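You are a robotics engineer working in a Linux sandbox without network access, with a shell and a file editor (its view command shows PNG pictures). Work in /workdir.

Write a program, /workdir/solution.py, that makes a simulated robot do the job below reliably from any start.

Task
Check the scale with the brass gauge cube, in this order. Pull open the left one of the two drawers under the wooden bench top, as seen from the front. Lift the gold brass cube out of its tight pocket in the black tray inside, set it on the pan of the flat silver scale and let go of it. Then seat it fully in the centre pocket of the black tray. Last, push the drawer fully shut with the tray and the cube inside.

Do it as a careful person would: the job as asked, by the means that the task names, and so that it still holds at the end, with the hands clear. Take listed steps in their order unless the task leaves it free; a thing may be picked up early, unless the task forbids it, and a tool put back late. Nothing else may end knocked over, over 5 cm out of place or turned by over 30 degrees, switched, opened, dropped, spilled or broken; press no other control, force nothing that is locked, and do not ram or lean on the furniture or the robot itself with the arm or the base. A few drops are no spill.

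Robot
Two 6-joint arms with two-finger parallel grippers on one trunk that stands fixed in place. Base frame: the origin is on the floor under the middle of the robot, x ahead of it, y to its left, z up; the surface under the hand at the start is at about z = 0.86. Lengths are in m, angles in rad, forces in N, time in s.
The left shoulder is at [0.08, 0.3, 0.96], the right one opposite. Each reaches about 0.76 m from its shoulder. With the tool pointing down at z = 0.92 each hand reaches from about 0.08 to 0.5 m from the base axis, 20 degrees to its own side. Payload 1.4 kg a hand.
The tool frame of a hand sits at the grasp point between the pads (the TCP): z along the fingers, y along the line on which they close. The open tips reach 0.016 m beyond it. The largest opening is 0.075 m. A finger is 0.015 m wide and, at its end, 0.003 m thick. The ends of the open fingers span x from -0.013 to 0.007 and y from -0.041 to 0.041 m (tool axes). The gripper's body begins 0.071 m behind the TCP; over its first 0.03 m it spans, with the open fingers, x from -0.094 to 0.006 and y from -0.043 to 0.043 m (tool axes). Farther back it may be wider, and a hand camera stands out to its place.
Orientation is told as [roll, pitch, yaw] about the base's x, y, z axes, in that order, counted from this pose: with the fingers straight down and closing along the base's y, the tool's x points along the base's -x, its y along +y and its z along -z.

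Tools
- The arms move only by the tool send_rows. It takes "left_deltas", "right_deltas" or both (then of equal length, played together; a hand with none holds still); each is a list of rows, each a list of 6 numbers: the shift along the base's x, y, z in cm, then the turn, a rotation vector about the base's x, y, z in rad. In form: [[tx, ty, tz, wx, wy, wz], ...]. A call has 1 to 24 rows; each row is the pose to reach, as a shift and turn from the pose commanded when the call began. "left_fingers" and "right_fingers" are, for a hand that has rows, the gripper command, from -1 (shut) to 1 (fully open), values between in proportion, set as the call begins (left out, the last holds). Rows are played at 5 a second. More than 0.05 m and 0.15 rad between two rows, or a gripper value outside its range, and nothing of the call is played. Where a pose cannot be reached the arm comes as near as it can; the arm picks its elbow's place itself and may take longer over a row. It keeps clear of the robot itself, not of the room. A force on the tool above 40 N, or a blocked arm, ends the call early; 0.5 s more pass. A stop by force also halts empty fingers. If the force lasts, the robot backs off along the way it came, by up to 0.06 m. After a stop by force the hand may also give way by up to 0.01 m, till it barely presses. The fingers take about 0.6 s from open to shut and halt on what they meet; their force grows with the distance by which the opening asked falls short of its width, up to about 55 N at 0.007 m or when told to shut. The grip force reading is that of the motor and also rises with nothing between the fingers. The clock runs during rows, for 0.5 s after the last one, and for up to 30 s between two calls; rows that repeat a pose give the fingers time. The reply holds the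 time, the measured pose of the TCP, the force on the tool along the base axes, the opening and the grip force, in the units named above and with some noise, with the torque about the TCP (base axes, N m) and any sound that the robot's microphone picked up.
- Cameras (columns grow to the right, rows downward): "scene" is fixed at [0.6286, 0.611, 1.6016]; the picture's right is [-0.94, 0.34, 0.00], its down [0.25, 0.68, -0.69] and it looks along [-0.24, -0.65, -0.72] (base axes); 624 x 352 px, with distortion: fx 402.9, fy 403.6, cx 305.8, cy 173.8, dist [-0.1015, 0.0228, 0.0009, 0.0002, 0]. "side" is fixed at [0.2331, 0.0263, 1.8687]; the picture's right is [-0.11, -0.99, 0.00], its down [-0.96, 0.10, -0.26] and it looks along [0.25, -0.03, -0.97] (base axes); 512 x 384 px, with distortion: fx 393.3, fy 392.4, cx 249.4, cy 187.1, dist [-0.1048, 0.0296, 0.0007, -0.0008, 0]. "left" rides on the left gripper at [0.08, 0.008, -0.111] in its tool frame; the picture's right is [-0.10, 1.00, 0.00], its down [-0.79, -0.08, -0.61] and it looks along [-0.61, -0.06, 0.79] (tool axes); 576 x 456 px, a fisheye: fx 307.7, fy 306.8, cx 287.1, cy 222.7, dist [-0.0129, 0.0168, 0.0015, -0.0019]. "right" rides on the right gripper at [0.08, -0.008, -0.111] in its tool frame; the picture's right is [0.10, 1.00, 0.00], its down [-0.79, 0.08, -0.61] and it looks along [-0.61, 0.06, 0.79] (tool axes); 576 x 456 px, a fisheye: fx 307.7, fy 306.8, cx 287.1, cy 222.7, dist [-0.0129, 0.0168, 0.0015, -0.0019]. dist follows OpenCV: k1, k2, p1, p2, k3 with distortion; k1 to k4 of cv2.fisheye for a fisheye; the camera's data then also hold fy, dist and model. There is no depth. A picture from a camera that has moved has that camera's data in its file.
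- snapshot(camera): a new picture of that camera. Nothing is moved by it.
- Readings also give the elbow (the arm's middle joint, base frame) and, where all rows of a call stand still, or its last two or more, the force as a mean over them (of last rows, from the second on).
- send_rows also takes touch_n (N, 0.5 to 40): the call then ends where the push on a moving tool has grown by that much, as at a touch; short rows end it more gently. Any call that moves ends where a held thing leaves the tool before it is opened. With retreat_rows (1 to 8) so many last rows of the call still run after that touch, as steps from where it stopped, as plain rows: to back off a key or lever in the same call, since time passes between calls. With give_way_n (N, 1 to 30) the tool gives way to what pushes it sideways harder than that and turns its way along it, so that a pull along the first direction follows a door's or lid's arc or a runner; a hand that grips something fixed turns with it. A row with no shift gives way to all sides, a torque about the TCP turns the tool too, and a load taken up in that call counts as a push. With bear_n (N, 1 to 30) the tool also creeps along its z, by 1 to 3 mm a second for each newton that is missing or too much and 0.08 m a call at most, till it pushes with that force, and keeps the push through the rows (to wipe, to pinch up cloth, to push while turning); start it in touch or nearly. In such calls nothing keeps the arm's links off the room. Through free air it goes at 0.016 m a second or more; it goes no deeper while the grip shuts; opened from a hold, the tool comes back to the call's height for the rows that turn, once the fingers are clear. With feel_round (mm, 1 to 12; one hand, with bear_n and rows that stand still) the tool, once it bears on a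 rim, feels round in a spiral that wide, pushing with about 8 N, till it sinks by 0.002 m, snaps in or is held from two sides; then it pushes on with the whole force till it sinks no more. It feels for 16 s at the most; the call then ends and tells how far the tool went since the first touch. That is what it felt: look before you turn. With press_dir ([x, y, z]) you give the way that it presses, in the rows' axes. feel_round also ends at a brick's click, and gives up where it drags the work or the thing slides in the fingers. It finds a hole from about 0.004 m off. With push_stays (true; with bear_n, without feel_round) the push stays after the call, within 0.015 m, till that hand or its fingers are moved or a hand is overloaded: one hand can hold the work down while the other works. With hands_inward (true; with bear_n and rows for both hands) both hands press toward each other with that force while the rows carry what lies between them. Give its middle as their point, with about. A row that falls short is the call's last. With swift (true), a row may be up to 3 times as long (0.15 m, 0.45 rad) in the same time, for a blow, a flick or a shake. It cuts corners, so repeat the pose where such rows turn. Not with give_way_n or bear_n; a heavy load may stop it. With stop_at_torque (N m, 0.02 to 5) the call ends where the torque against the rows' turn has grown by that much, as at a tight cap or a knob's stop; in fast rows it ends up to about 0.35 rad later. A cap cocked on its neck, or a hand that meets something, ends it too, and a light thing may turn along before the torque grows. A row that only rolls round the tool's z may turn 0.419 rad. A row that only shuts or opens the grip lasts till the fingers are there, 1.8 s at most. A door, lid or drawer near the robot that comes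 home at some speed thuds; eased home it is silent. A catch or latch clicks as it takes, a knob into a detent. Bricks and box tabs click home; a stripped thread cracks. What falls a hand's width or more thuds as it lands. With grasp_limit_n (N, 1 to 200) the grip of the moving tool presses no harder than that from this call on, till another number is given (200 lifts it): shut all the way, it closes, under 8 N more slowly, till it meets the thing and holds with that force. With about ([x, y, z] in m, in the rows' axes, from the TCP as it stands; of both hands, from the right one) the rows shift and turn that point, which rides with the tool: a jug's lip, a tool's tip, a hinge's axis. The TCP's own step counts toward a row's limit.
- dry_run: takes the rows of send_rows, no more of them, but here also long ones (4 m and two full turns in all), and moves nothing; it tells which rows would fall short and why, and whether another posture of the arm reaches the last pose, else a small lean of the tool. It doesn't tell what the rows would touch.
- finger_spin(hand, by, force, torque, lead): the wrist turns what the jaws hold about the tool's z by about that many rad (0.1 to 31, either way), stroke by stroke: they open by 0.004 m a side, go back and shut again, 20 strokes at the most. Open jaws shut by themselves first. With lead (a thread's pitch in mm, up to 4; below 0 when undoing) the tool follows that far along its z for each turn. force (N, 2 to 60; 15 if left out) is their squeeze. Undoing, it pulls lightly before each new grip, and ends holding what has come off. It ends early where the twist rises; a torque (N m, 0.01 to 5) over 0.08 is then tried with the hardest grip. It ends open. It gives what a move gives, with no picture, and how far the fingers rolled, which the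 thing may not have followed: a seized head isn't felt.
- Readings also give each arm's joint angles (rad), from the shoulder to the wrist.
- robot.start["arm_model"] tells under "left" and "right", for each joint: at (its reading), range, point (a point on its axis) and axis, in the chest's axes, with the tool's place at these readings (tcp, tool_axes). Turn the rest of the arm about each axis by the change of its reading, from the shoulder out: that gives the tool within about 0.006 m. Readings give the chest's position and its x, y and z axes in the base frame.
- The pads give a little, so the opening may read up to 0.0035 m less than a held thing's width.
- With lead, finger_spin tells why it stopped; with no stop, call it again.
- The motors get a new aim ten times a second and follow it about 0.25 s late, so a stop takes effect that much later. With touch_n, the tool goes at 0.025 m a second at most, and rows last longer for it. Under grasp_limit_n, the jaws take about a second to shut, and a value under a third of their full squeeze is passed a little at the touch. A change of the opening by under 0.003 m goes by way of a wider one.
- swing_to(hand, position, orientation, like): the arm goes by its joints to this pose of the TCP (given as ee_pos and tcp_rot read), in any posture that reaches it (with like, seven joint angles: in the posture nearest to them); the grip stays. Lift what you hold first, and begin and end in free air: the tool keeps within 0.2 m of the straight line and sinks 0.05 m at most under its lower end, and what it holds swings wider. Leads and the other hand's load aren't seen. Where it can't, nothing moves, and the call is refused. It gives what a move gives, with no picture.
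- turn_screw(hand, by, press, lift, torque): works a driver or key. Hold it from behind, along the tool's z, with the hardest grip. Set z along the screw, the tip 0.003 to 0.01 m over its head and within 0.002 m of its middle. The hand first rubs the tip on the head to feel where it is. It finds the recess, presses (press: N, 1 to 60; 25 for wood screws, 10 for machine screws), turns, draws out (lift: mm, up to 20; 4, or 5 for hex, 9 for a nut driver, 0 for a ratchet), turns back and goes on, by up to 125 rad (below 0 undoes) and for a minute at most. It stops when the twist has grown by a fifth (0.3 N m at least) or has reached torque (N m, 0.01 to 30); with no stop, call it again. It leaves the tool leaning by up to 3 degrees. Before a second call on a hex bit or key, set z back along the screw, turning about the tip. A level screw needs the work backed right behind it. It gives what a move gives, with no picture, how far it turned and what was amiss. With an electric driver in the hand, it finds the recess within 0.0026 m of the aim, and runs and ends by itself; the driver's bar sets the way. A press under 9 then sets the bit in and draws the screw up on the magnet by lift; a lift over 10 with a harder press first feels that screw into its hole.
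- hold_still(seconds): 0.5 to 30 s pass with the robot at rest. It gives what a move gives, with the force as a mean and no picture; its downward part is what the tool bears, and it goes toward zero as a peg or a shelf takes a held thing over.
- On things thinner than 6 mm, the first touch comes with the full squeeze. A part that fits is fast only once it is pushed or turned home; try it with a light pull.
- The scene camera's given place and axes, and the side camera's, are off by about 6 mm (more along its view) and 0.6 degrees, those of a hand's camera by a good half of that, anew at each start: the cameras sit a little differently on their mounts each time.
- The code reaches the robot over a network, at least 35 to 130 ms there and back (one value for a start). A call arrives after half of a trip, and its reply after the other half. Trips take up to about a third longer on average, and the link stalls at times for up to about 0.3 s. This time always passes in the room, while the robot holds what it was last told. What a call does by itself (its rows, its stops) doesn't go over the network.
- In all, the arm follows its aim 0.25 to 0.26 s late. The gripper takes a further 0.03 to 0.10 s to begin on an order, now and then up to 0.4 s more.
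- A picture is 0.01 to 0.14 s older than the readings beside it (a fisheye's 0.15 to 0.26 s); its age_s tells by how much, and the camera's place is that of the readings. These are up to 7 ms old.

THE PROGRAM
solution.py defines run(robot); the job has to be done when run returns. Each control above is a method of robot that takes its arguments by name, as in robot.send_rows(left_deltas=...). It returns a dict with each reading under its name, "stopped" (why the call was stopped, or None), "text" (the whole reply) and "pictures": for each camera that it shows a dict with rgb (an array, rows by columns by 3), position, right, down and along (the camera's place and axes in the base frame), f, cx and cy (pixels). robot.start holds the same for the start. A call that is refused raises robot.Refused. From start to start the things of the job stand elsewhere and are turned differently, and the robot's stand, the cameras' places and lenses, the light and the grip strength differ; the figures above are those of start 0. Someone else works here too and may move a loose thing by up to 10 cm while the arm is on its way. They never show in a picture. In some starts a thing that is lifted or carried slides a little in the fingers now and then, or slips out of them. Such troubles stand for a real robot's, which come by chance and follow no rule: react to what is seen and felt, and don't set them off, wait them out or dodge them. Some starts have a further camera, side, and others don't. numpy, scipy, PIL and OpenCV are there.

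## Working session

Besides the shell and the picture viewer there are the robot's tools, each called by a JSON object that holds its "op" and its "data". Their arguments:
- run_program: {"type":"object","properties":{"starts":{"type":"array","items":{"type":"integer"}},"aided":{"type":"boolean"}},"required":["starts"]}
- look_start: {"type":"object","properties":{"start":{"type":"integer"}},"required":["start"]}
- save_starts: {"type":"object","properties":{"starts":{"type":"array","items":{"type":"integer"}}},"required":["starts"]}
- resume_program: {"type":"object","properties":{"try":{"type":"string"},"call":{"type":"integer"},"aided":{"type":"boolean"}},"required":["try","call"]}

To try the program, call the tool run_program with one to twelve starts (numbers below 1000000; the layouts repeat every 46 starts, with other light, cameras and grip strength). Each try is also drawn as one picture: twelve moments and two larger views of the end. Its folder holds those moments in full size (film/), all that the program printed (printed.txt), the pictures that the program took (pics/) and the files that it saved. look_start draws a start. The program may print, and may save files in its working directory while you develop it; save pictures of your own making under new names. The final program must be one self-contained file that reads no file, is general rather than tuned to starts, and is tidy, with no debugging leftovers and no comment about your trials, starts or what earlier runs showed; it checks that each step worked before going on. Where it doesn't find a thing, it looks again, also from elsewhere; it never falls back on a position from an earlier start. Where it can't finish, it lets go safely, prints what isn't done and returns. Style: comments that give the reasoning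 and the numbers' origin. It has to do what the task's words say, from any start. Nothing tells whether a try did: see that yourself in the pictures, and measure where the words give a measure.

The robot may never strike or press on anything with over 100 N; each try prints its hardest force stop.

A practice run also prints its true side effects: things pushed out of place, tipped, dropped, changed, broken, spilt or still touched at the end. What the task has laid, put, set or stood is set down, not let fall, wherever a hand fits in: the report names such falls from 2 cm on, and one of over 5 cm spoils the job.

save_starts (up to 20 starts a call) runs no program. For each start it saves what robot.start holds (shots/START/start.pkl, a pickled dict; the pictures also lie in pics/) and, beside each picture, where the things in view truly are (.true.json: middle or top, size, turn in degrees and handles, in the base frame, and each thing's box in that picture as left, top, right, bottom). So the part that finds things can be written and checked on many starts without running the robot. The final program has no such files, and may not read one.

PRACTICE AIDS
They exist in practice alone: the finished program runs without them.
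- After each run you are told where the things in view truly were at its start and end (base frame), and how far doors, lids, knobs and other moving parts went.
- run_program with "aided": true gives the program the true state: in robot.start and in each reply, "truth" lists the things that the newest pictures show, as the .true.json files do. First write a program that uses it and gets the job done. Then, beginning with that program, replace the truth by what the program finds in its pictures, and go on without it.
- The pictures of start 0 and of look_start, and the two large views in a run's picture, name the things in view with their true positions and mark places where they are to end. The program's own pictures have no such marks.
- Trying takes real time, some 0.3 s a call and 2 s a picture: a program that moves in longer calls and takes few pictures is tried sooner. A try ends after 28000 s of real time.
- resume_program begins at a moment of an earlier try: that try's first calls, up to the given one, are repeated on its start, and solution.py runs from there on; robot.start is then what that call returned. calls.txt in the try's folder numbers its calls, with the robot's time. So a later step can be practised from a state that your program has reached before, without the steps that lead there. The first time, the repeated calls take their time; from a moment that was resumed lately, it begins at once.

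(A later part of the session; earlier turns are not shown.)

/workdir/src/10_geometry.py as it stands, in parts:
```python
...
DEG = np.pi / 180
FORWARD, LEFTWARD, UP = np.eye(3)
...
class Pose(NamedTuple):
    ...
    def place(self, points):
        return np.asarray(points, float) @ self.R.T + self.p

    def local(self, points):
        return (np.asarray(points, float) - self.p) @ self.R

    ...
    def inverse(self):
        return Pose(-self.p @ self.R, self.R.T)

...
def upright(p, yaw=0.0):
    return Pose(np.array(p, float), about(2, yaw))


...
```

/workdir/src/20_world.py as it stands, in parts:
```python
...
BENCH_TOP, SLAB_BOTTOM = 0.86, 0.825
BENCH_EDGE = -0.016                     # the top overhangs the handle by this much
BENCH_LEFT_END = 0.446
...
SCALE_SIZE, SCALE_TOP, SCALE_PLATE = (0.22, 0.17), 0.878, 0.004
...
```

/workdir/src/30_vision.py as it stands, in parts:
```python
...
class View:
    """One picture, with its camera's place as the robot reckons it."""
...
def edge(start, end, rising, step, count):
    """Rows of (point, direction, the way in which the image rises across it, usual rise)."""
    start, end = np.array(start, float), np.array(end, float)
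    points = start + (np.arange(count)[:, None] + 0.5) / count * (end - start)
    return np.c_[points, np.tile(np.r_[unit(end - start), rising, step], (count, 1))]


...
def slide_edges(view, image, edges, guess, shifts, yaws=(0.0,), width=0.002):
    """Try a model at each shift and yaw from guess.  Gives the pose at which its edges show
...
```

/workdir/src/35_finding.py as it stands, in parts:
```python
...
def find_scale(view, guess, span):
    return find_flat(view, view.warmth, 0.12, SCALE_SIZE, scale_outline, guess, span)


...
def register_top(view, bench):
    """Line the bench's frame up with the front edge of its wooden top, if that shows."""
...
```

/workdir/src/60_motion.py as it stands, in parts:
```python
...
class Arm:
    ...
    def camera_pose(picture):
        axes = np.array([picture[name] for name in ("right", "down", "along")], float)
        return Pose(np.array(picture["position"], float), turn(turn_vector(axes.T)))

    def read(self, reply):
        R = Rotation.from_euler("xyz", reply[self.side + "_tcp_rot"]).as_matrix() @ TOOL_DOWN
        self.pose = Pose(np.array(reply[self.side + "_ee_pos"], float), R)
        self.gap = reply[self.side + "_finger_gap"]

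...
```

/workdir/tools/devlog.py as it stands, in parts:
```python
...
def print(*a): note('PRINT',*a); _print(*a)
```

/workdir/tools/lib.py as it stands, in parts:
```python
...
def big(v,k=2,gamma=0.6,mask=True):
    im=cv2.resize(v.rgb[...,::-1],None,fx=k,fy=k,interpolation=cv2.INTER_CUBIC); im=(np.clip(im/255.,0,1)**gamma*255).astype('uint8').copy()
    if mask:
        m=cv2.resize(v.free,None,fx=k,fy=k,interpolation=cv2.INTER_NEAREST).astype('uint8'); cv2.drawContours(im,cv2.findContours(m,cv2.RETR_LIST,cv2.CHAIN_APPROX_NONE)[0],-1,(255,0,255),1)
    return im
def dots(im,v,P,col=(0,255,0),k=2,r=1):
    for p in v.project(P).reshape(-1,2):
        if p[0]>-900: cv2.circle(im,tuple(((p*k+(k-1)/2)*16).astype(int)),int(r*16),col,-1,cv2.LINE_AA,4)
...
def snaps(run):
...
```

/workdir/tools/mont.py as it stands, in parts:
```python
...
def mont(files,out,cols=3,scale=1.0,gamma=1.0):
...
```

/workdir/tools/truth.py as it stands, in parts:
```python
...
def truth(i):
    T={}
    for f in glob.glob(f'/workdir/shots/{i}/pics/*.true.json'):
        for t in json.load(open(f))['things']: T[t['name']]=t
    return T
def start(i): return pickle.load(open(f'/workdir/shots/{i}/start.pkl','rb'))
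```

```bash
cd /workdir; cat src/exp3.py tools/devlog.py tools/lib.py tools/sh.py tools/cubeset.py tools/t_plan.py tools/truth.py; ls runs shots | head -100; ls runs/012_start5 runs/012_start5/pics | head -40
```

```text
def run(robot):
    robot=Spy(robot); job=Job(robot); room=job.room
    d=things(robot.start)['left inspection bench drawer']
    H=np.array(d['handles'][0]); u=-np.array(d['axis']); bench=upright(H*[1,1,0],np.arctan2(u[1],u[0]))
    job.sight_handle=lambda arm: arm.look()
    try:
        for a in job.arms:
            a.bench=bench; sg=SIGN[a.side]
            if a.pose.p[2]<0.98: a.line(Pose(a.pose.p+[-0.05,0,0.13],pointing(0,15*DEG)),step=0.04)
            g=Pose(np.array([0.31,0.3*sg,1.08]),pointing(-20*sg*DEG,45*DEG))
            a.swing([a.joints,joints_for(a.side,*g)[0]],0.04)
        for a in job.arms: a.look()
        room.scale=upright([0.124,-0.184,SCALE_TOP])
        job.pull_drawer()
        job.bring_cube(False); job.bring_cube(True)
        job.shut_drawer()
        for a in job.arms: a.park()
    except Trouble as t: print('gave up',t)
    except Exception: note(traceback.format_exc()); raise
    finally: save()

# ---- development only ----
import pickle, inspect, traceback
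LOG=[]; TXT=[]; FITS=[]; LAST={}
def note(*a): TXT.append(' '.join(str(x) for x in a))
np.set_printoptions(precision=4,suppress=True,linewidth=250)
def things(r): return {x['name']:x for x in r.get('truth',[])}
def mm(x): return (np.array(x)*1000).round(1)
def true_rel(r):
    T=things(r); LAST.update(T); out=''
    if 'brass cube' in T:
        c=T['brass cube']; t=LAST.get('black sample tray middle centre pocket'); p=LAST.get('parts scale pan')
        ref=t if c['centre'][2]<0.83 else p
        if ref: out+=f" TRUE cube rel {mm(upright(ref.get('top',ref.get('centre')),(ref['yaw']+90)*DEG).local(c['centre']))} yaw {wrapped(c['yaw']-ref['yaw'],90):.1f} "+f"tilt {c.get('tilt')}"
    return out
class Spy:
    def __init__(s,robot): s.r=robot; s.start=robot.start; s.Refused=robot.Refused; s.n=0; s.last=robot.start; LAST.update(things(robot.start)); LOG.append(('start','',0,None,robot.start))
    def __getattr__(s,name):
        f=getattr(s.r,name)
        def g(**kw):
            r=f(**kw); s.n+=1
            st=[x.function for x in inspect.stack(0)[1:9] if x.function not in('g','run','<module>','_run_code','_run_module_code','run_path','follow','line','swing','look','_run_module_as_main','w','bring_cube')]
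            tag='<'.join(st[:3])
            if name=='snapshot':
                LOG.append((tag,kw['camera'],s.n,s.last,r)); note(f'#{s.n} snap {kw["camera"]} {tag}'+true_rel(r))
            elif name!='dry_run':
                s.last=r; sd='left' if 'left_deltas' in kw or kw.get('hand')=='left' else 'right'
                extra=[l for l in r['text'].split('\n') if not l.startswith(('left_','right_','chest','time_s','truth')) and 'joints allow' not in l]
                rows=kw.get(sd+'_deltas',[[0]*6]); LOG.append((tag,sd,s.n,kw,r))
                note(f'#{s.n} t={r["time_s"]} {sd[0]} {tag} n={len(rows)} d={np.round(np.array(rows[-1][:3])*10,1)} p={r[sd+"_ee_pos"]} F={r[sd+"_ft_force"]} gap={r[sd+"_finger_gap"]}/{r[sd+"_grip_force"]}',r['stopped'] or '',extra or '')
            return r
        return g
def _wrap_fit(name):
    f=globals()[name]
    def w(view,*a):
        r=f(view,*a); FITS.append((LOG[-1][2],name,a,r)); return r
    globals()[name]=w
for _n in ('find_tray','find_scale','find_cube','register_drawer','register_top'): _wrap_fit(_n)
def _wrap_job():
    tb,sc,lk,bg=Job.take_bearings,Job.spot_cube,Job.look,Job.best_grip
    def rel(job,cube):
        ref=job.room.tray if cube.p[2]<0.83 else job.room.scale@upright(PAN_MIDDLE); q=ref.inverse()@cube
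        return f'{mm(q.p+(UP*POCKET_DEPTH if cube.p[2]<0.83 else 0))} yaw {wrapped(q.yaw,np.pi/2)/DEG:.1f} lean {(q.R[:2,2]/DEG).round(1)}'
    def w(job,arm,near,frame=None):
        b=arm.bench; v,fr=tb(job,arm,near,frame)
        note('   bearings drift',mm(arm.bench.p-b.p),'lean',(turn_vector(fr.R@b.R.T)/DEG).round(1),'UNSEEN' if fr is frame or fr is b else '',('held '+rel(job,fr.inverse()@arm.pose@job.held)) if job.holder else ''); return v,fr
    Job.take_bearings=w
    def w(job,*a):
        c=sc(job,*a); note('   spot',c and rel(job,c)); return c
    Job.spot_cube=w
    def w(job,arm):
        h=job.held; v=lk(job,arm)
        if arm is job.holder and h is not job.held:
            FITS.append((LOG[-1][2],'held',(arm.pose@h,),arm.pose@job.held)); note('   in hand',mm(job.held.p),'tilt',round(np.arctan2(-job.held.R[0,2],-job.held.R[2,2])/DEG,1),'change',mm(job.held.p-h.p),(turn_vector(h.R.T@job.held.R)/DEG).round(1),'')
        return v
    Job.look=w
_wrap_job()
def _plain(x):
    if isinstance(x,Pose): return ('Pose',x.p,x.R)
    if isinstance(x,(tuple,list)): return [_plain(y) for y in x]
    return x
def save():
    pickle.dump(LOG,open('log.pkl','wb')); pickle.dump(_plain(FITS),open('fits.pkl','wb')); open('log.txt','w').write('\n'.join(TXT)+'\n')
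_print=print
def print(*a): note('PRINT',*a); _print(*a)
import sys,glob,pickle; sys.path.insert(0,'/workdir/tools')
exec(''.join(open(f).read() for f in sorted(glob.glob('/workdir/src/[0-9][0-9]_*.py'))))
from mont import mont
np.set_printoptions(precision=4,suppress=True,linewidth=200)
def load(run): return pickle.load(open(f'/workdir/runs/{run}/log.pkl','rb'))
def pics(run): return [(t,s,p,R,list(r['pictures'].values())[0],r) for t,s,p,R,r in load(run) if r.get('pictures')]
def big(v,k=2,gamma=0.6,mask=True):
    im=cv2.resize(v.rgb[...,::-1],None,fx=k,fy=k,interpolation=cv2.INTER_CUBIC); im=(np.clip(im/255.,0,1)**gamma*255).astype('uint8').copy()
    if mask:
        m=cv2.resize(v.free,None,fx=k,fy=k,interpolation=cv2.INTER_NEAREST).astype('uint8'); cv2.drawContours(im,cv2.findContours(m,cv2.RETR_LIST,cv2.CHAIN_APPROX_NONE)[0],-1,(255,0,255),1)
    return im
def dots(im,v,P,col=(0,255,0),k=2,r=1):
    for p in v.project(P).reshape(-1,2):
        if p[0]>-900: cv2.circle(im,tuple(((p*k+(k-1)/2)*16).astype(int)),int(r*16),col,-1,cv2.LINE_AA,4)
def wire(im,v,pose,lo,hi,col=(0,255,0),k=2):
    C=corners(lo,hi)
    for i in range(8):
        for j in range(i):
            if bin(i^j).count('1')==1:
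                uv=v.project(pose.place(np.linspace(C[i],C[j],40)))
                for p,q in zip(uv,uv[1:]):
                    if p[0]>-900 and q[0]>-900: cv2.line(im,tuple(((p*k+(k-1)/2)*16).astype(int)),tuple(((q*k+(k-1)/2)*16).astype(int)),col,1,cv2.LINE_AA,4)
def T(r): return {x['name']:x for x in r['truth']}
def unplain(x):
    if isinstance(x,(tuple,list)):
        if len(x)==3 and isinstance(x[0],str) and x[0]=='Pose': return Pose(x[1],x[2])
        return [unplain(y) for y in x]
    return x
def fits(run): return unplain(pickle.load(open(f'/workdir/runs/{run}/fits.pkl','rb')))
def snaps(run):
    out={}
    for t,sd,n,last,r in load(run):
        if t!='start' and r.get('pictures'):
            if sd in SIGN:
                tool=Pose(np.array(last[sd+'_ee_pos']),Rotation.from_euler('xyz',last[sd+'_tcp_rot']).as_matrix()@TOOL_DOWN)
                out[n]=(t,lambda r=r,sd=sd,tool=tool,last=last: View(r['pictures'][sd],tool,last[sd+'_finger_gap']),r)
            else: out[n]=(t,lambda r=r,sd=sd: View(r['pictures'][sd]),r)
    return out
def overlay(run,n,k=2,crop=None,gamma=.7,S=None):
    S=S or snaps(run); v=S[n][1](); im=big(v,k,gamma); c=None
    for m,name,a,r in fits(run):
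        if m!=n or r is None: continue
        if name=='find_tray':
            wire(im,v,r,(-.068,-.068,-.011),(.068,.068,0),(0,255,0),k); wire(im,v,r,(-.014,-.014,0),(.014,.014,0),(0,255,255),k)
        if name=='find_scale': wire(im,v,r,(-.11,-.085,0),(.11,.085,0),(0,255,0),k)
        if name in('find_cube','held'): wire(im,v,r,[-CUBE/2]*3,[CUBE/2]*3,(255,0,0),k); c=v.project(r.p)
        if name=='register_drawer':
            for lo,hi in DRAWER: wire(im,v,r[0].shifted(-r[1]*r[0].R[:,0]),lo,hi,(0,160,255),k)
            wire(im,v,r[0],*BENCH[0],(0,0,255),k)
    if crop:
        c=np.clip(c if c is not None else (288,200),crop,(576-crop,456-crop)).astype(int)*k; im=im[c[1]-crop*k:c[1]+crop*k,c[0]-crop*k:c[0]+crop*k].copy()
    cv2.putText(im,f'{run[4:]} #{n}',(4,20),0,.7,(0,255,255),2)
    return im
import sys,re
run=sys.argv[1]; a=int(sys.argv[2]); b=int(sys.argv[3]); brief=len(sys.argv)>4; n=0
for l in open(f'/workdir/runs/{run}/log.txt'):
    m=re.match(r'#(\d+) ',l)
    if m: n=int(m.group(1))
    if not a<=n<=b: continue
    if brief and m and 'snap' not in l and not re.search(r'grip<|press<|\[\'|stop|force|leaves',l): continue
    l=re.sub(r' t=[\d.]+','',l); l=re.sub(r'\s+',' ',l).replace('[ ','[').replace(', ',' ').replace('take_bearings','tb').replace('nudge<','').replace('cube rel ','').replace('bearings drift','dr')
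    if brief: l=re.sub(r' n=\d+ d=\[[^]]*\]','',l)
    print(l[:260])
exec(open('/workdir/tools/lib.py').read())
import os
def cubeset(runs):
    """(name, view, true cube pose in view frame, held?, support frame)"""
    for run in runs:
        S=snaps(run); last={}; F=fits(run); L={n:l for t,sd,n,l,r in load(run) if r.get('pictures') and t!='start'}; SD={n:sd for t,sd,n,l,r in load(run)}
        for n in S:
            tr=T(S[n][2]); last.update(tr)
            f=[(name,r) for m,name,a,r in F if m==n and name in('find_tray','find_scale') and r is not None]
            if not f or 'brass cube' not in tr: continue
            name,fit=f[-1]; c=tr['brass cube']
            if name=='find_tray':
                t=last['black sample tray middle centre pocket']; ref=upright(np.array(t['top'])+[0,0,.003],(t['yaw']+90)*DEG)
            else:
                t=last['parts scale']; ref=upright(np.array(t['centre'])+[0,0,.009],(t['yaw']+90)*DEG)
            if (c['centre'][2]>0.85)!=(name=='find_scale'): continue
            cube=fit@ref.inverse()@upright(c['centre'],c['yaw']*DEG)
            yield (run[:3]+run[9:],n),S[n][1],cube,0.02<L[n][SD[n]+'_finger_gap']<0.03,min(c['tilt'],180-c['tilt']),name[5:]
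exec(open('/workdir/tools/lib.py').read())
from truth import truth,start
TR={0:(0.289,-0.151),1:(0.168,-0.119),2:(0.30,-0.15),3:(0.168,-0.039),4:(0.169,-0.073),5:(0.223,-0.15),7:(0.294,-0.15),10:(0.168,-0.02),11:(0.28,-0.15),15:(0.361,-0.151),20:(0.313,-0.15),28:(0.168,-0.251)}
class Fake: pass
def world(s):
    r=Fake(); r.start=start(s); room=Room(); arms=[Arm(r,x,room) for x in SIGN]
    d=truth(s)['left inspection bench drawer']; H=np.array(d['handles'][0]); u=-np.array(d['axis']); bench=upright(H*[1,1,0],np.arctan2(u[1],u[0]))
    for a in arms: a.bench=bench
    room.scale=upright([0.124,-0.184,SCALE_TOP]); room.tray=upright([*TR[s],TRAY_TOP]); room.cube=pocket(room.tray,-1,-1)
    return room
def story(room):
    out=[]; cube=room.cube; tot=None
    for weighed in (False,True):
        D=destinations(room,weighed)
        for leg in range(3):
            here=Sites(room,[cube]); c=here.taking(D); a,_,f,t=cheapest(c); tot=tot or c.min()
            k=int(np.argmin([x.setting(a,TILTS[t]).min() for x in D])); i,f2,t2=cheapest(D[k].setting(a,TILTS[t]))
            out.append(f"{'LR'[a]} h{wrapped(here.headings[0,f])/DEG:.0f} t{TILTS[t]/DEG:.0f}({here.effort[a,0,f,t]:.1f})>{'rest' if k else 'pocket' if weighed else 'pan'} h{wrapped(D[k].headings[i,f2])/DEG:.0f} t{TILTS[t2]/DEG:.0f}({D[k].effort[a,i,f2,t2]:.1f})")
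            cube=D[k].cubes[i]
            if k==0: break
    return tot,' | '.join(out)
if __name__=='__main__':
  for s in TR:
    room=world(s); m,way=max([plan_pull(a) for a in room.arms],key=lambda x:x[0]); o=len(way)*0.01-0.02
    room.slide_to(o); t0=time.time(); tot,st=story(room); print(s,f'o={o:.2f} {tot:.1f}',st,f'{time.time()-t0:.1f}s')
    cs=[]
    for o in (0.25,0.3,0.35,0.4,0.43):
        room.slide_to(o); cs.append(Sites(room,[room.cube]).taking(destinations(room,False)).min())
    print('     ',np.round(cs,1))
import json,glob,pickle,numpy as np
def truth(i):
    T={}
    for f in glob.glob(f'/workdir/shots/{i}/pics/*.true.json'):
        for t in json.load(open(f))['things']: T[t['name']]=t
    return T
def start(i): return pickle.load(open(f'/workdir/shots/{i}/start.pkl','rb'))
runs:
004_start1
005_start1
006_start2
007_start6
008_start0
008_start15
008_start20
008_start7
009_start10
009_start11
009_start2
009_start3
009_start4
009_start5
010_start11
010_start15
010_start28
011_start2
012_start11
012_start2
012_start3
012_start5

shots:
0
1
10
11
12
13
14
15
16
17
18
19
2
20
21
22
23
24
25
26
27
28
29
3
30
31
32
33
34
35
36
37
38
39
4
40
41
42
43
44
45
46
47
48
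49
5
50
51
52
53
54
55
56
57
58
59
6
7
8
9
runs/012_start5:
calls.txt
film
film.png
fits.pkl
log.pkl
log.txt
pics
printed.txt
solution.py

runs/012_start5/pics:
000_left.json
000_left.png
000_right.json
000_right.png
000_scene.json
000_scene.png
000_side.json
000_side.png
003_left.json
003_left.png
004_right.json
004_right.png
009_left.json
009_left.png
012_left.json
012_left.png
023_left.json
023_left.png
026_left.json
026_left.png
031_left.json
031_left.png
035_left.json
035_left.png
038_left.json
038_left.png
044_left.json
044_left.png
```

```bash
cd /workdir; cat tools/mont.py; python3 - <<'E'
exec(open('/workdir/tools/lib.py').read())
from truth import truth,start
ims=[]
for s in (2,20,3,11,7,28):
    v=View(start(s)['pictures']['scene']); im=big(v,1,.8,False); cv2.putText(im,str(s),(4,20),0,.7,(0,255,255),2); ims.append(im)
cv2.imwrite('/tmp/a.png',np.vstack([np.hstack(ims[i:i+2]) for i in (0,2,4)]))
import collections
for s in range(60):
    st=start(s); d=truth(s).get('left inspection bench drawer'); 
    print(s,'side' in st['pictures'],np.round(st['pictures']['scene']['position'],2),d and np.round(d['handles'][0][:2],3),d and round(np.degrees(np.arctan2(-d['axis'][1],-d['axis'][0]))), np.round(st['left_ee_pos'],2),end=' | ' if s%2==0 else '\n')
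E
```

```text
import sys,cv2,numpy as np
def mont(files,out,cols=3,scale=1.0,gamma=1.0):
    ims=[]
    for f in files:
        im=cv2.imread(f) if isinstance(f,str) else f
        if gamma!=1: im=((im/255.)**gamma*255).astype('uint8')
        if scale!=1: im=cv2.resize(im,None,fx=scale,fy=scale,interpolation=cv2.INTER_CUBIC if scale>1 else cv2.INTER_AREA)
        im=im.copy()
        if isinstance(f,str): cv2.putText(im,f.split('/')[-1][:-4],(4,14),0,0.45,(0,0,255),1)
        ims.append(im)
    h=max(i.shape[0] for i in ims); w=max(i.shape[1] for i in ims)
    ims=[np.pad(i,((0,h-i.shape[0]),(0,w-i.shape[1]),(0,0))) for i in ims]
    while len(ims)%cols: ims.append(np.zeros_like(ims[0]))
    cv2.imwrite(out,np.vstack([np.hstack(ims[k:k+cols]) for k in range(0,len(ims),cols)]))
if __name__=='__main__':
    mont(sys.argv[4:],sys.argv[1],int(sys.argv[2]),float(sys.argv[3]))
0 True [0.63 0.61 1.6 ] [ 0.714 -0.03 ] -45 [0.4  0.3  0.89] | 1 True [ 0.41 -0.83  1.42] [0.676 0.034] 0 [0.26 0.09 1.  ]
2 True [0.78 0.87 1.74] [ 0.643 -0.171] -45 [0.31 0.3  1.03] | 3 True [-0.17  0.93  2.27] [ 0.626 -0.016] 0 [0.4  0.3  0.88]
4 True [0.59 0.46 1.64] [ 0.643 -0.1  ] -45 [0.31 0.3  1.03] | 5 True [0.24 0.52 1.61] [0.676 0.034] 0 [0.27 0.05 1.  ]
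6 True [ 0.16 -0.69  1.48] [0.676 0.034] 0 [0.31 0.3  1.03] | 7 True [ 0.26 -0.57  1.7 ] [0.676 0.334] 0 [0.3  0.26 1.03]
8 True [0.13 0.65 1.39] [0.676 0.034] 0 [0.26 0.09 1.  ] | 9 True [1.   0.95 1.56] [ 0.714 -0.03 ] -45 [0.31 0.3  1.03]
10 True [0.04 0.61 1.44] [0.626 0.084] 0 [0.24 0.12 1.03] | 11 True [-0.01  0.98  1.62] [0.626 0.184] 0 [0.24 0.13 1.03]
12 True [0.66 0.76 1.92] [ 0.714 -0.03 ] -45 [0.4  0.3  0.89] | 13 True [ 0.29 -0.75  1.55] [0.676 0.034] 0 [0.26 0.08 1.  ]
14 True [0.31 0.82 1.39] [0.714 0.041] -45 [0.28 0.18 1.03] | 15 True [0.67 0.86 1.89] [0.75  0.006] -45 [0.31 0.3  1.03]
16 True [0.23 0.58 1.65] [0.626 0.184] 0 [0.24 0.12 1.03] | 17 True [0.49 0.72 1.37] [0.676 0.034] 0 [0.26 0.07 1.  ]
18 True [0.62 0.54 1.66] [0.679 0.006] -45 [0.25 0.11 1.03] | 19 True [ 0.25 -0.78  2.  ] [ 0.626 -0.016] 0 [0.31 0.3  1.03]
20 True [0.94 0.43 1.45] [ 0.714 -0.1  ] -45 [0.31 0.3  1.03] | 21 True [0.38 0.84 1.43] [ 0.626 -0.016] 0 [0.31 0.3  1.03]
22 True [ 0.14 -0.9   1.82] [0.676 0.034] 0 [0.26 0.08 1.  ] | 23 True [0.73 0.5  1.62] [ 0.643 -0.03 ] -45 [0.24 0.13 1.03]
24 True [0.19 0.43 1.7 ] [ 0.714 -0.03 ] -45 [0.25 0.12 1.03] | 25 True [0.87 0.62 1.43] [ 0.714 -0.03 ] -45 [0.4  0.3  0.89]
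26 True [-0.37 -0.82  1.59] [ 0.626 -0.016] 0 [0.31 0.3  1.03] | 27 True [0.38 0.82 1.92] [0.679 0.006] -45 [0.25 0.12 1.03]
28 True [-0.08 -1.05  1.71] [ 0.626 -0.116] 0 [0.31 0.3  1.03] | 29 True [0.77 0.5  1.64] [ 0.643 -0.1  ] -45 [0.31 0.3  1.03]
30 True [0.65 0.69 1.47] [ 0.643 -0.03 ] -45 [0.24 0.13 1.03] | 31 True [ 0.29 -0.91  1.86] [0.676 0.034] 0 [0.27 0.04 1.  ]
32 True [0.41 0.78 1.46] [0.679 0.006] -45 [0.31 0.3  1.03] | 33 True [ 0.12 -0.67  1.57] [ 0.626 -0.016] 0 [0.3  0.3  1.03]
34 True [ 0.16 -0.76  1.5 ] [ 0.626 -0.016] 0 [0.31 0.3  1.03] | 35 True [0.34 0.81 1.93] [0.679 0.006] -45 [0.27 0.19 1.03]
36 True [0.5  0.76 1.46] [ 0.714 -0.03 ] -45 [0.31 0.3  1.03] | 37 True [ 0.33 -0.63  1.66] [ 0.626 -0.016] 0 [0.31 0.3  1.03]
38 True [0.27 1.05 1.65] [0.626 0.184] 0 [0.29 0.17 1.03] | 39 True [ 1.17 -0.12  1.54] [0.676 0.034] 0 [0.27 0.05 1.  ]
40 True [ 0.17 -0.81  1.94] [ 0.626 -0.016] 0 [0.3  0.3  1.03] | 41 True [0.96 0.38 1.65] [0.626 0.084] 0 [0.4  0.3  0.89]
42 True [0.46 0.56 1.68] [ 0.714 -0.03 ] -45 [0.31 0.3  1.03] | 43 True [ 0.18 -1.08  1.63] [ 0.626 -0.016] 0 [0.31 0.3  1.03]
44 True [0.18 0.52 1.65] [ 0.714 -0.03 ] -45 [0.4  0.3  0.89] | 45 True [ 1.03 -0.2   1.65] [ 0.626 -0.016] 0 [0.31 0.3  1.03]
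46 True [0.22 0.67 1.51] [ 0.714 -0.03 ] -45 [0.25 0.11 1.03] | 47 True [0.35 0.54 1.59] [0.676 0.034] 0 [0.27 0.05 1.  ]
48 True [0.97 0.53 1.43] [ 0.643 -0.171] -45 [0.31 0.3  1.03] | 49 True [ 0.21 -0.87  1.9 ] [ 0.626 -0.016] 0 [0.32 0.3  1.03]
50 True [0.49 1.   1.57] [ 0.643 -0.1  ] -45 [0.31 0.3  1.03] | 51 True [ 0.37 -0.89  1.39] [0.676 0.034] 0 [0.27 0.07 1.  ]
52 True [ 0.44 -0.73  1.51] [0.676 0.034] 0 [0.4  0.3  0.88] | 53 True [0.12 0.55 1.68] [0.676 0.334] 0 [0.26 0.3  1.03]
54 True [0.39 0.55 1.59] [0.676 0.034] 0 [0.26 0.1  1.  ] | 55 True [0.78 0.49 1.66] [ 0.714 -0.03 ] -45 [0.31 0.3  1.03]
56 True [-0.12 -0.7   1.95] [0.626 0.084] 0 [0.24 0.13 1.03] | 57 True [0.18 0.84 1.88] [0.626 0.184] 0 [0.27 0.19 1.03]
58 True [0.75 0.71 1.94] [ 0.714 -0.03 ] -45 [0.4  0.3  0.89] | 59 True [ 0.12 -0.62  1.61] [0.676 0.034] 0 [0.26 0.08 1.  ]
```

View /tmp/a.png

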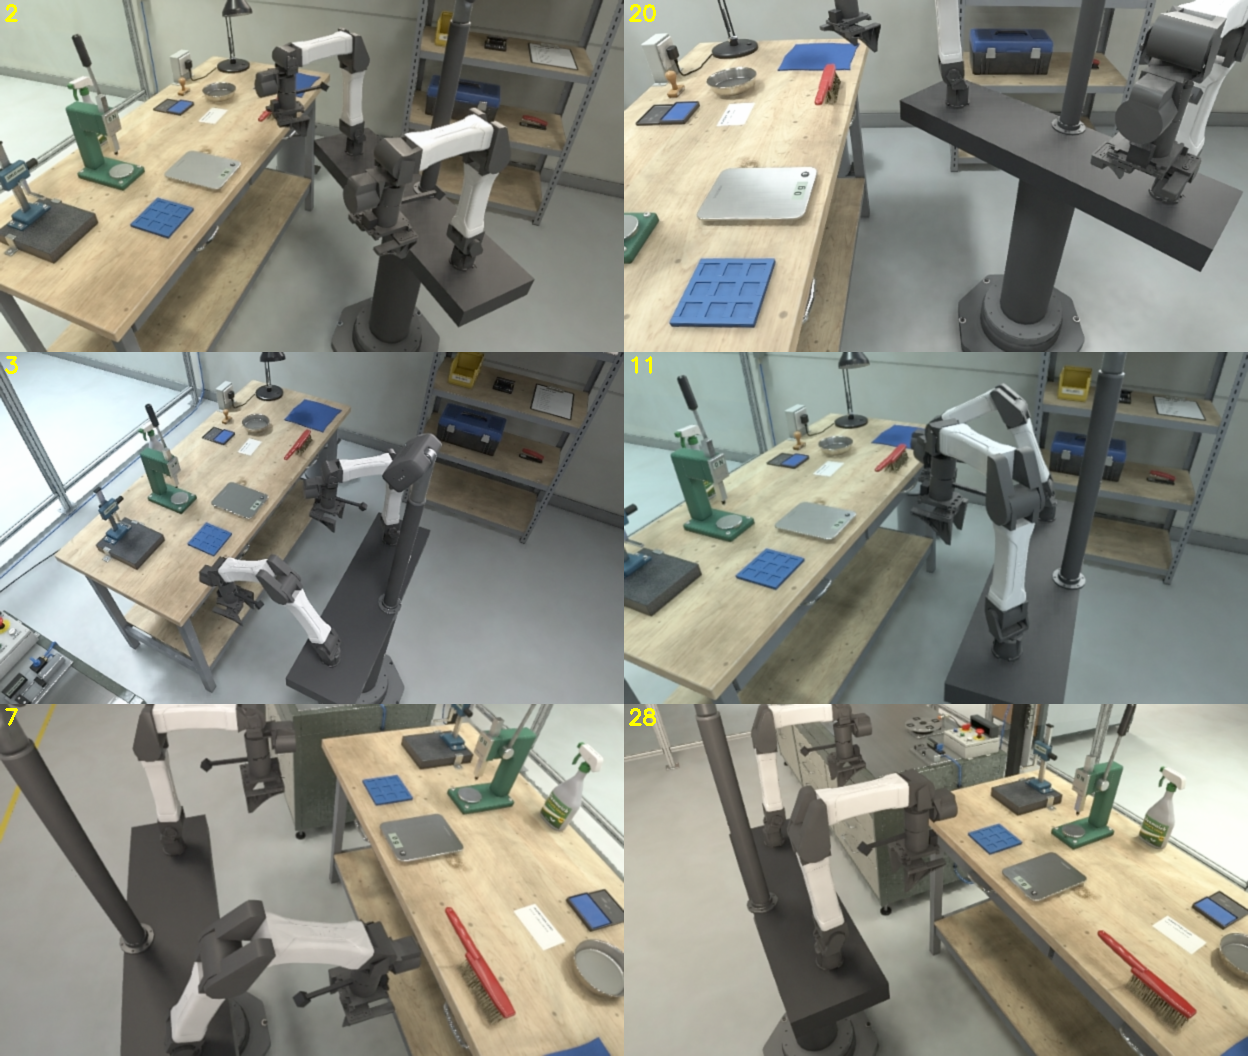

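```bash
cd /workdir; python3 - <<'E'
exec(open('/workdir/tools/lib.py').read())
ims=[]
for run in ('012_start2','012_start3','012_start11'):
    S=snaps(run); ks=list(S)[:4]; print(run,[(k,S[k][0]) for k in ks])
    for k in ks:
        v=S[k][1](); im=big(v,1,.7,False); cv2.putText(im,f'{run[4:]} #{k}',(4,20),0,.7,(0,255,255),2); ims.append(im)
mont(ims,'/tmp/a.png',4,0.8)
E
```

```text
012_start2 [(3, ''), (4, ''), (7, '<lambda><pull_drawer'), (10, '<lambda><pull_drawer')]
012_start3 [(4, ''), (5, ''), (8, '<lambda><pull_drawer'), (12, '<lambda><pull_drawer')]
012_start11 [(4, ''), (5, ''), (8, '<lambda><pull_drawer'), (10, '<lambda><pull_drawer')]
```

View /tmp/a.png

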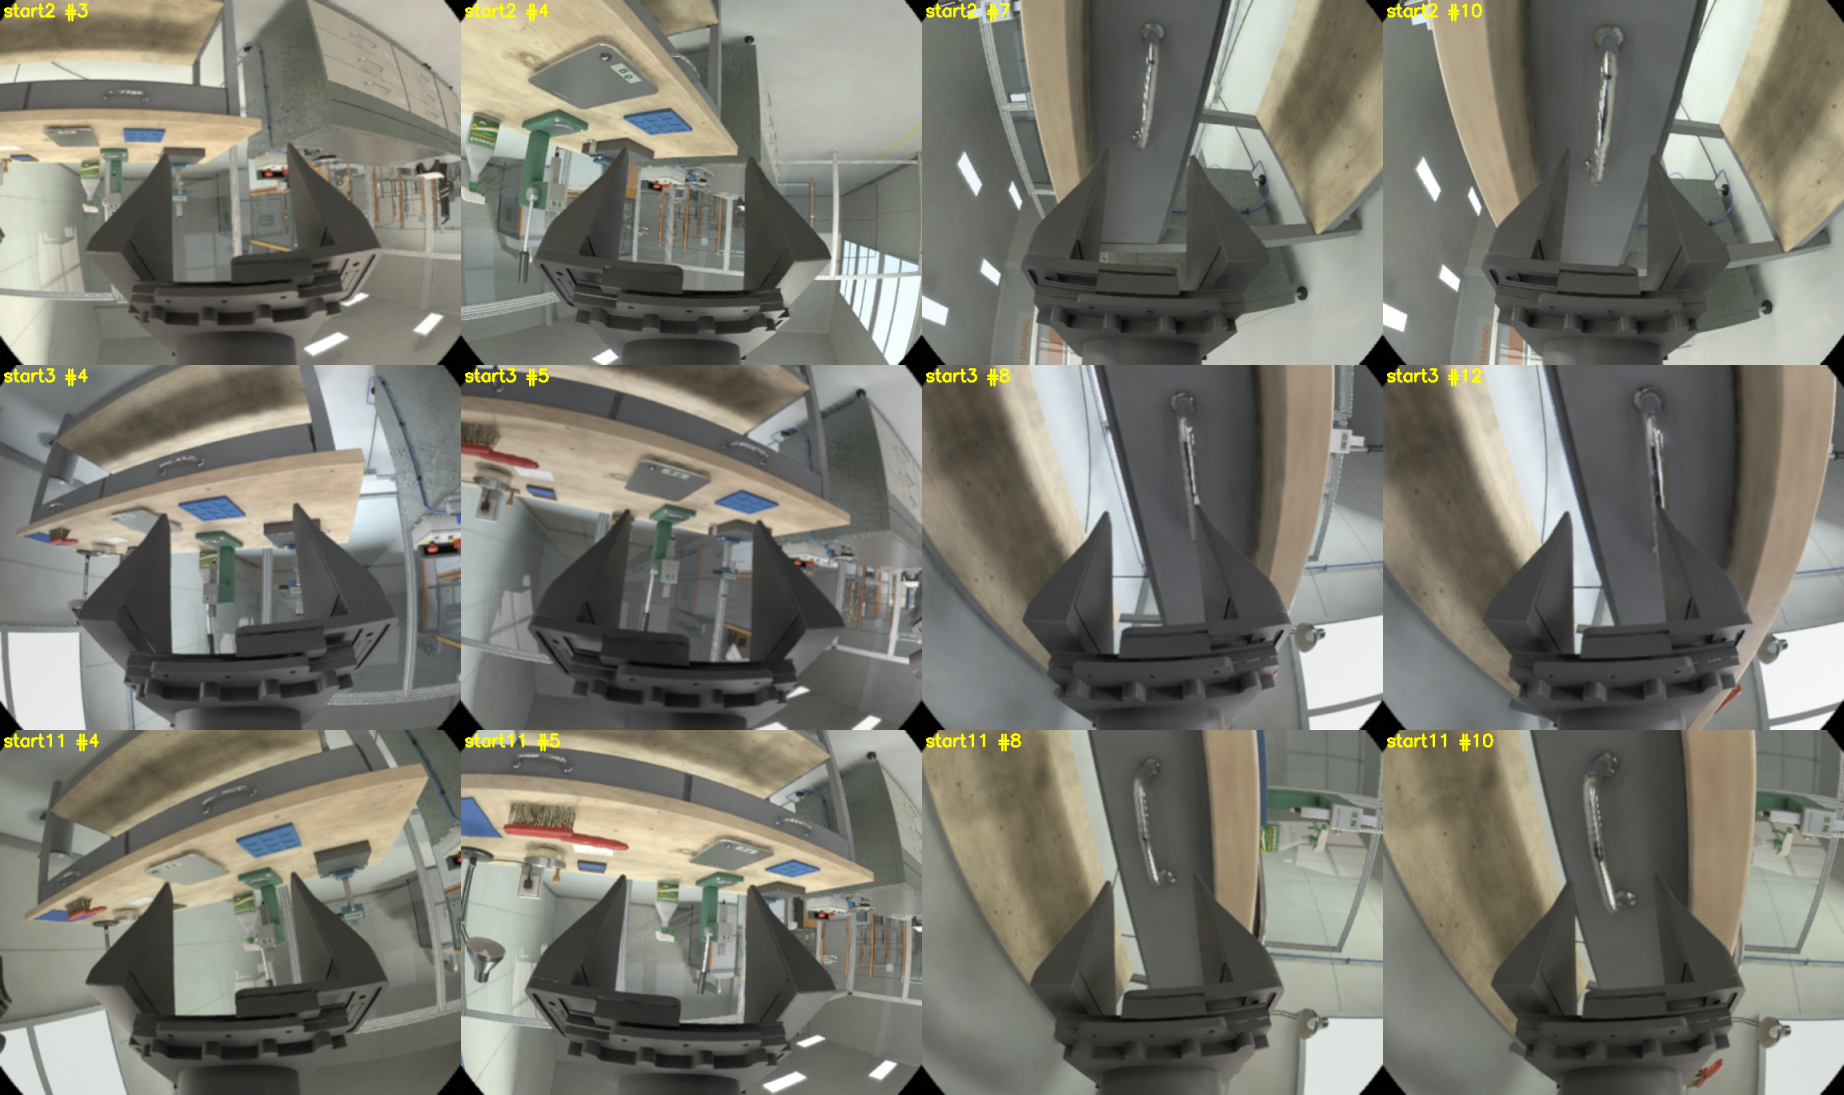

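```bash
cd /workdir; cat > tools/t_bench.py <<'E'
exec(open('/workdir/tools/lib.py').read())
from truth import truth,start
def true_bench(s):
    d=truth(s).get('left inspection bench drawer') or truth(s%46).get('left inspection bench drawer'); H=np.array(d['handles'][0]); u=-np.array(d['axis']); return upright(H*[1,1,0],np.arctan2(u[1],u[0]))
def find_front(view):
    red,_,blue=np.moveaxis(view.rgb,-1,0)
    tan=np.maximum(red-blue,0)
    slab=np.vstack([edge((BENCH_EDGE,-0.7,0.843),(BENCH_EDGE,0.7,0.843),(1,0,0.5),np.percentile(tan,95),70)])
    rough,sc=slide_edges(view,tan,slab,upright((0,0,0)),np.arange(0.25,0.95,0.01)[:,None]*FORWARD,np.arange(-80,81,2)*DEG,0.025)
    return register_top(view,rough),sc
if __name__=='__main__':
  for s in range(60):
    v=View(start(s)['pictures']['scene']); B=true_bench(s); t0=time.time()
    b,sc=find_front(v); d=b.inverse()@B
    end=edge((0,BENCH_LEFT_END,BENCH_TOP),(0.3,BENCH_LEFT_END,BENCH_TOP),(0,-1,0),0.1,30)
    e,se=slide_edges(v,v.warmth,end,b,np.arange(-0.7,0.7,0.005)[:,None]*LEFTWARD,width=0.02)
    t1=time.time()
    k=find_scale(v,B@upright((0.2,-0.2,SCALE_TOP)),0.4)
    print(s,f'{sc:.2f} du {d.p[0]*1000:.0f} yaw {d.yaw/DEG:.1f} end {se:.2f} dv {1000*(e.inverse()@B).p[1]:.0f}',k and ((B.local(k.p)-[0.124,-0.184,SCALE_TOP])*1000).round(0),k and round((B.inverse()@k).yaw/DEG),f'{t1-t0:.1f} {time.time()-t1:.1f}',end=' | ' if s%2==0 else '\n')
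E
python3 tools/t_bench.py
```

```text
0 0.60 du 0 yaw -1.0 end 0.66 dv 734 [10. -8. -7.] 0 0.3 0.3 | 1 0.50 du 19 yaw -1.0 end 0.72 dv 26 [ -7.   1. -12.] 1 0.3 0.3
2 0.55 du 14 yaw 0.0 end 0.74 dv -11 [-10.  19.  -3.] -1 0.2 0.2 | 3 0.52 du 12 yaw 0.0 end 0.68 dv 706 [-12.  17.  -7.] -1 0.1 0.2
4 0.52 du -5 yaw 0.0 end 0.72 dv 728 [10. -5. -7.] -1 0.2 0.2 | 5 0.61 du 3 yaw -1.0 end 0.71 dv 734 [  3. -15.  -6.] 0 0.2 0.2
6 0.63 du 6 yaw 0.0 end 0.92 dv 9 [  6.   3. -11.] 0 0.2 0.2 | 7 0.58 du -10 yaw 0.0 end 0.87 dv -16 [10. 11. -8.] 0 0.2 0.2
8 0.77 du 2 yaw 0.0 end 0.53 dv 466 [ 2.  7. -5.] 0 0.2 0.2 | 9 0.56 du 10 yaw 1.0 end 0.93 dv -22 [-6. -2. -4.] -1 0.2 0.2
10 0.61 du 10 yaw 0.0 end 0.70 dv 727 [-3. -0. -7.] 0 0.2 0.2 | 11 0.71 du 1 yaw -1.0 end 0.86 dv -33 [ 5.  5. -3.] 0 0.2 0.2
12 0.43 du -4 yaw 0.0 end 0.94 dv -12 [ 5.  5. -4.] 0 0.2 0.3 | 13 0.49 du -11 yaw -1.0 end 0.89 dv -25 [18. 18. -6.] 0 0.2 0.2
14 0.53 du 4 yaw 0.0 end 0.93 dv 12 [ 7. -5. -2.] 0 0.2 0.2 | 15 0.47 du -8 yaw 0.0 end 0.94 dv 10 [ 11. -11.  -2.] 0 0.3 0.3
16 0.53 du -9 yaw -1.0 end 0.66 dv 762 [  7. -29.  -0.] 0 0.2 0.2 | 17 0.60 du 6 yaw 0.0 end 0.63 dv 718 [ -7.   4. -11.] 0 0.2 0.2
18 0.48 du -4 yaw 0.0 end 0.70 dv 716 [  7.  -0. -13.] 0 0.2 0.2 | 19 0.49 du 76 yaw 2.0 end 0.85 dv 11 [ -8.  -2. -10.] 1 0.2 0.2
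20 0.63 du -2 yaw 0.0 end 0.71 dv 739 [4. 0. 4.] 0 0.2 0.2 | 21 0.65 du 0 yaw 0.0 end 0.52 dv 486 [  6. -13.  -2.] 0 0.2 0.2
22 0.55 du -6 yaw 0.0 end 0.84 dv -10 [ 7.  8. -3.] 0 0.2 0.2 | 23 0.53 du 4 yaw 0.0 end 0.68 dv 707 [  6.   5. -14.] 0 0.2 0.2
24 0.54 du -2 yaw 0.0 end 0.97 dv 3 [14.  1. -8.] 0 0.2 0.2 | 25 0.56 du -12 yaw 0.0 end 0.61 dv 753 [ 15. -14.   2.] 0 0.2 0.2
26 0.38 du -2 yaw 1.0 end 0.70 dv 706 [  6. -10.  -5.] -1 0.2 0.2 | 27 0.51 du -14 yaw 0.0 end 0.87 dv 8 [ 23. -10.  -6.] -1 0.1 0.2
28 0.41 du 18 yaw 0.0 end 0.53 dv 434 [-10.   3.  -7.] 1 0.2 0.2 | 29 0.40 du 2 yaw -1.0 end 0.63 dv 723 [ 8.  3. -2.] 1 0.2 0.2
30 0.56 du -22 yaw 0.0 end 0.75 dv 765 [ 26. -23.   3.] 0 0.1 0.2 | 31 0.48 du 0 yaw 0.0 end 0.90 dv 35 [  9. -10. -13.] 1 0.3 0.3
32 0.32 du -4 yaw -1.0 end 0.64 dv 750 [ 15. -16.  -1.] 0 0.3 0.3 | 33 0.57 du -2 yaw 0.0 end 0.92 dv 9 [ 12.   7. -13.] 0 0.3 0.3
34 0.57 du 6 yaw 0.0 end 0.88 dv 14 [ 0.  2. -9.] 0 0.2 0.3 | 35 0.65 du 0 yaw -1.0 end 0.91 dv -4 [11. 14. -5.] 0 0.2 0.3
36 0.42 du -16 yaw -1.0 end 0.75 dv 754 [ 22. -13.   4.] 0 0.2 0.3 | 37 0.49 du -8 yaw 0.0 end 0.84 dv -26 [12.  6. -1.] 0 0.2 0.2
38 0.61 du 0 yaw 0.0 end 0.68 dv 756 [  4. -19.  -2.] 0 0.2 0.3 | 39 0.65 du 6 yaw 0.0 end 0.84 dv -6 [12. -7.  5.] -1 0.2 0.2
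40 0.42 du 12 yaw -1.0 end 0.91 dv 2 [-7. -3. -5.] 0 0.2 0.2 | 41 0.73 du 12 yaw 0.0 end 0.74 dv 443 [-6. -6.  3.] 0 0.2 0.2
42 0.49 du -0 yaw 1.0 end 0.97 dv 3 [  6. -13. -10.] -1 0.2 0.2 | 43 0.54 du 8 yaw -1.0 end 0.84 dv 12 [-2. -5. -5.] 0 0.2 0.2
44 0.66 du -18 yaw 1.0 end 0.91 dv -32 [20. 16.  0.] 0 0.2 0.2 | 45 0.59 du 6 yaw 1.0 end 0.92 dv 14 [ -8. -11.  -7.] 0 0.2 0.2
46 0.41 du -2 yaw 1.0 end 0.96 dv -1 [ 1. -7. -2.] 2 0.2 0.2 | 47 0.61 du 8 yaw 0.0 end 0.71 dv 733 [-3. -5. -3.] 0 0.2 0.2
48 0.57 du -2 yaw 0.0 end 0.73 dv 754 [  8. -16.  -3.] 0 0.1 0.2 | 49 0.39 du 42 yaw 8.0 end 0.86 dv -4 [  9.  -6. -12.] 0 0.1 0.2
50 0.43 du 2 yaw -3.0 end 0.93 dv 22 [  8. -21.  -2.] -1 0.1 0.2 | 51 0.54 du 5 yaw -1.0 end 0.79 dv -46 [ 8. 23. -7.] 1 0.1 0.2
52 0.54 du -2 yaw 0.0 end 0.86 dv -12 [ 7. 15. -7.] -1 0.1 0.2 | 53 0.68 du -4 yaw 0.0 end 0.96 dv -1 [12. -7. -7.] 0 0.1 0.2
54 0.58 du -8 yaw 0.0 end 0.67 dv 758 [ 12. -20.   7.] 0 0.2 0.2 | 55 0.53 du 10 yaw 0.0 end 0.70 dv 733 [  1. -12.  -9.] -1 0.2 0.2
56 0.52 du 21 yaw -1.0 end 0.91 dv 14 [-15.  -4.  -8.] 1 0.1 0.2 | 57 0.58 du 11 yaw 1.0 end 0.63 dv 734 [ -8. -13.  -3.] -1 0.1 0.2
58 0.45 du 8 yaw 0.0 end 0.82 dv -22 [ 0. -4. -7.] 0 0.1 0.2 | 59 0.51 du -6 yaw 0.0 end 0.87 dv -42 [12. 18. -2.] 0 0.2 0.2
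```

```bash
cd /workdir; python3 - <<'E'
import sys; sys.argv=['x']; __name__='x'
exec(open('/workdir/tools/t_bench.py').read())
ims=[]
for s in (19,49,32,26,39,45):
    v=View(start(s)['pictures']['scene']); im=big(v,1,.8,False); b,sc=find_front(v); dots(im,v,b.place(np.linspace((BENCH_EDGE,-.7,.843),(BENCH_EDGE,.7,.843),50)),(0,0,255),1,1.5); cv2.putText(im,str(s),(4,20),0,.7,(0,255,255),2); ims.append(im)
mont(ims,'/tmp/a.png',2)
E
```

```text
(no output)
```

View /tmp/a.png

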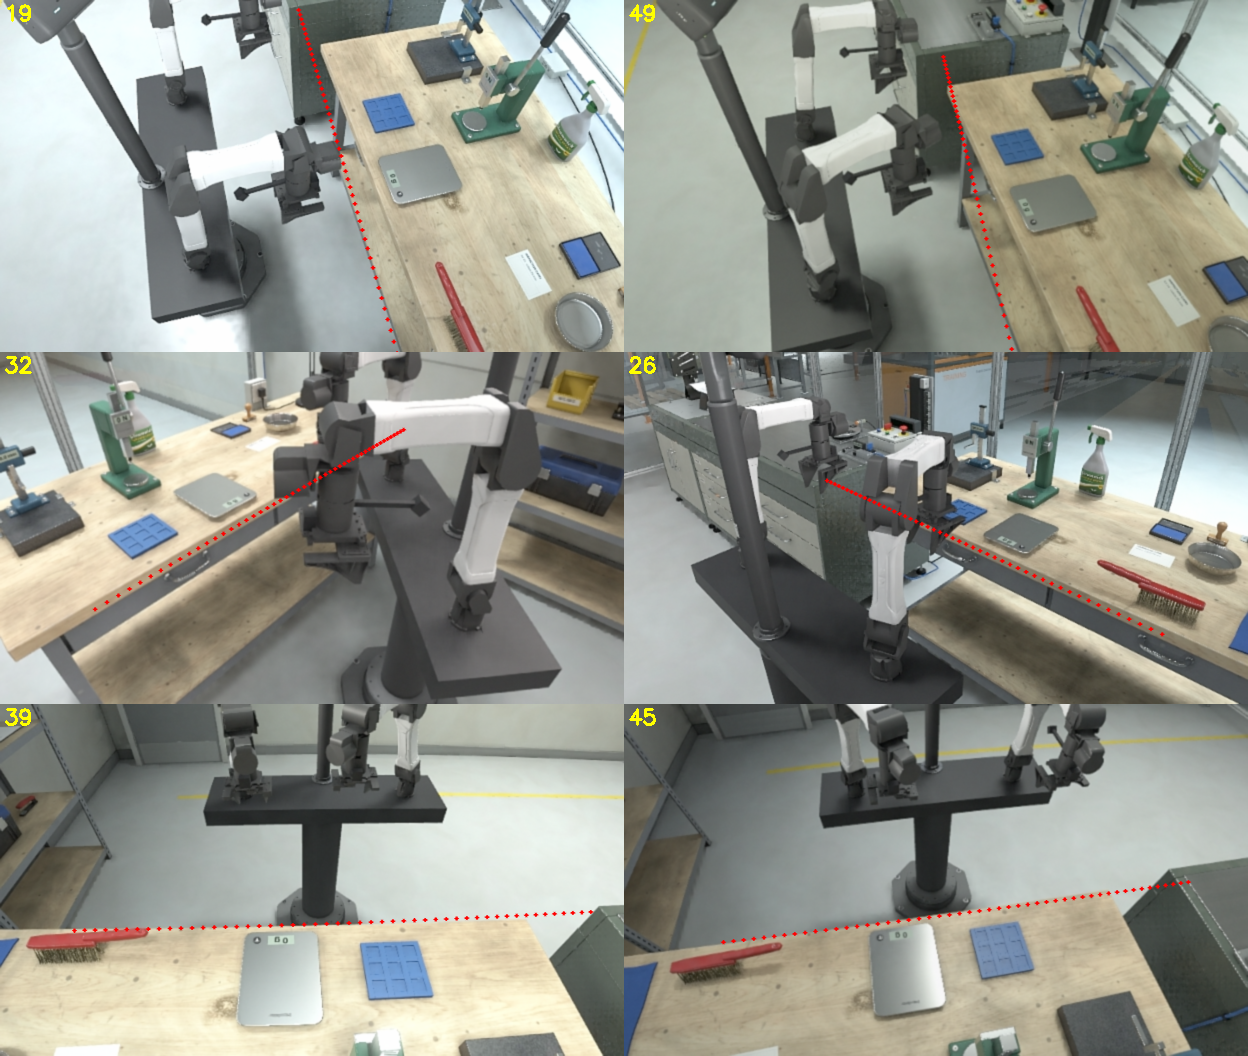

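```bash
cd /workdir; cat > tools/t_bench.py <<'E'
exec(open('/workdir/tools/lib.py').read())
from truth import truth,start
def true_bench(s):
    d=truth(s).get('left inspection bench drawer') or truth(s%46).get('left inspection bench drawer'); H=np.array(d['handles'][0]); u=-np.array(d['axis']); return upright(H*[1,1,0],np.arctan2(u[1],u[0]))
def find_front(view,step=0.25):
    red,_,blue=np.moveaxis(view.rgb,-1,0)
    tan=np.log(np.maximum(red-blue,0)+25)
    b=upright((0.6,0,0))
    for shifts,yaws,width in ((np.arange(-0.35,0.35,0.01),np.arange(-80,81,2),0.02),(np.arange(-0.04,0.04,0.002),np.arange(-4,4.1,0.5),0.006)):
        h=SLAB_BOTTOM if b.local(view.eye)[0]<BENCH_EDGE else BENCH_TOP
        if width>0.01:
            slab=edge((0.6+BENCH_EDGE,-0.7,0.843),(0.6+BENCH_EDGE,0.7,0.843),(1,0,0.5),step,70)
            b,sc=slide_edges(view,tan,slab,upright((0,0,0)),shifts[:,None]*FORWARD,yaws*DEG,width); b=b@upright((0.6,0,0))
        else:
            slab=edge((BENCH_EDGE,-0.7,h),(BENCH_EDGE,0.7,h),(1,0,0.5),step,140)
            b,sc2=slide_edges(view,tan,slab,b,shifts[:,None]*FORWARD,yaws*DEG,width)
    return b,sc,sc2
if __name__=='__main__':
 for step in (0.25,0.12):
  out=[]
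  for s in range(60):
    v=View(start(s)['pictures']['scene']); B=true_bench(s)
    b,sc,sc2=find_front(v,step); d=b.inverse()@B
    out.append((s,sc,sc2,d.p[0]*1000,d.yaw/DEG))
  out=np.array(out); print(step,np.percentile(out[:,1:],[0,10,50,90,100],axis=0).round(2)); print(out[(abs(out[:,3])>22)|(abs(out[:,4])>1.6)].round(2))
E
python3 tools/t_bench.py
```

```text
0.25 [[  0.53   0.46 -17.27  -3.  ]
 [  0.66   0.58 -13.87  -1.  ]
 [  0.86   0.84  -3.24   0.  ]
 [  0.98   0.96  10.58   0.5 ]
 [  1.     1.    81.18   1.5 ]]
[[ 19.     0.66   0.46  81.18   0.5 ]
 [ 36.     0.63   0.57 -17.27  -2.  ]
 [ 50.     0.75   0.53  -5.88  -3.  ]]
0.12 [[  0.57   0.54 -26.34  -6.  ]
 [  0.71   0.66 -13.78  -1.5 ]
 [  0.88   0.86  -1.99   0.  ]
 [  1.     1.     8.41   0.5 ]
 [  1.     1.    13.67   2.  ]]
[[ 10.     0.93   0.88  10.04  -2.  ]
 [ 16.     1.     0.94  -5.96  -2.  ]
 [ 26.     0.57   0.57 -11.82   2.  ]
 [ 27.     0.78   0.74 -26.34   0.5 ]
 [ 36.     0.64   0.62 -17.3   -2.5 ]
 [ 50.     0.81   0.59 -25.28  -6.  ]]
```

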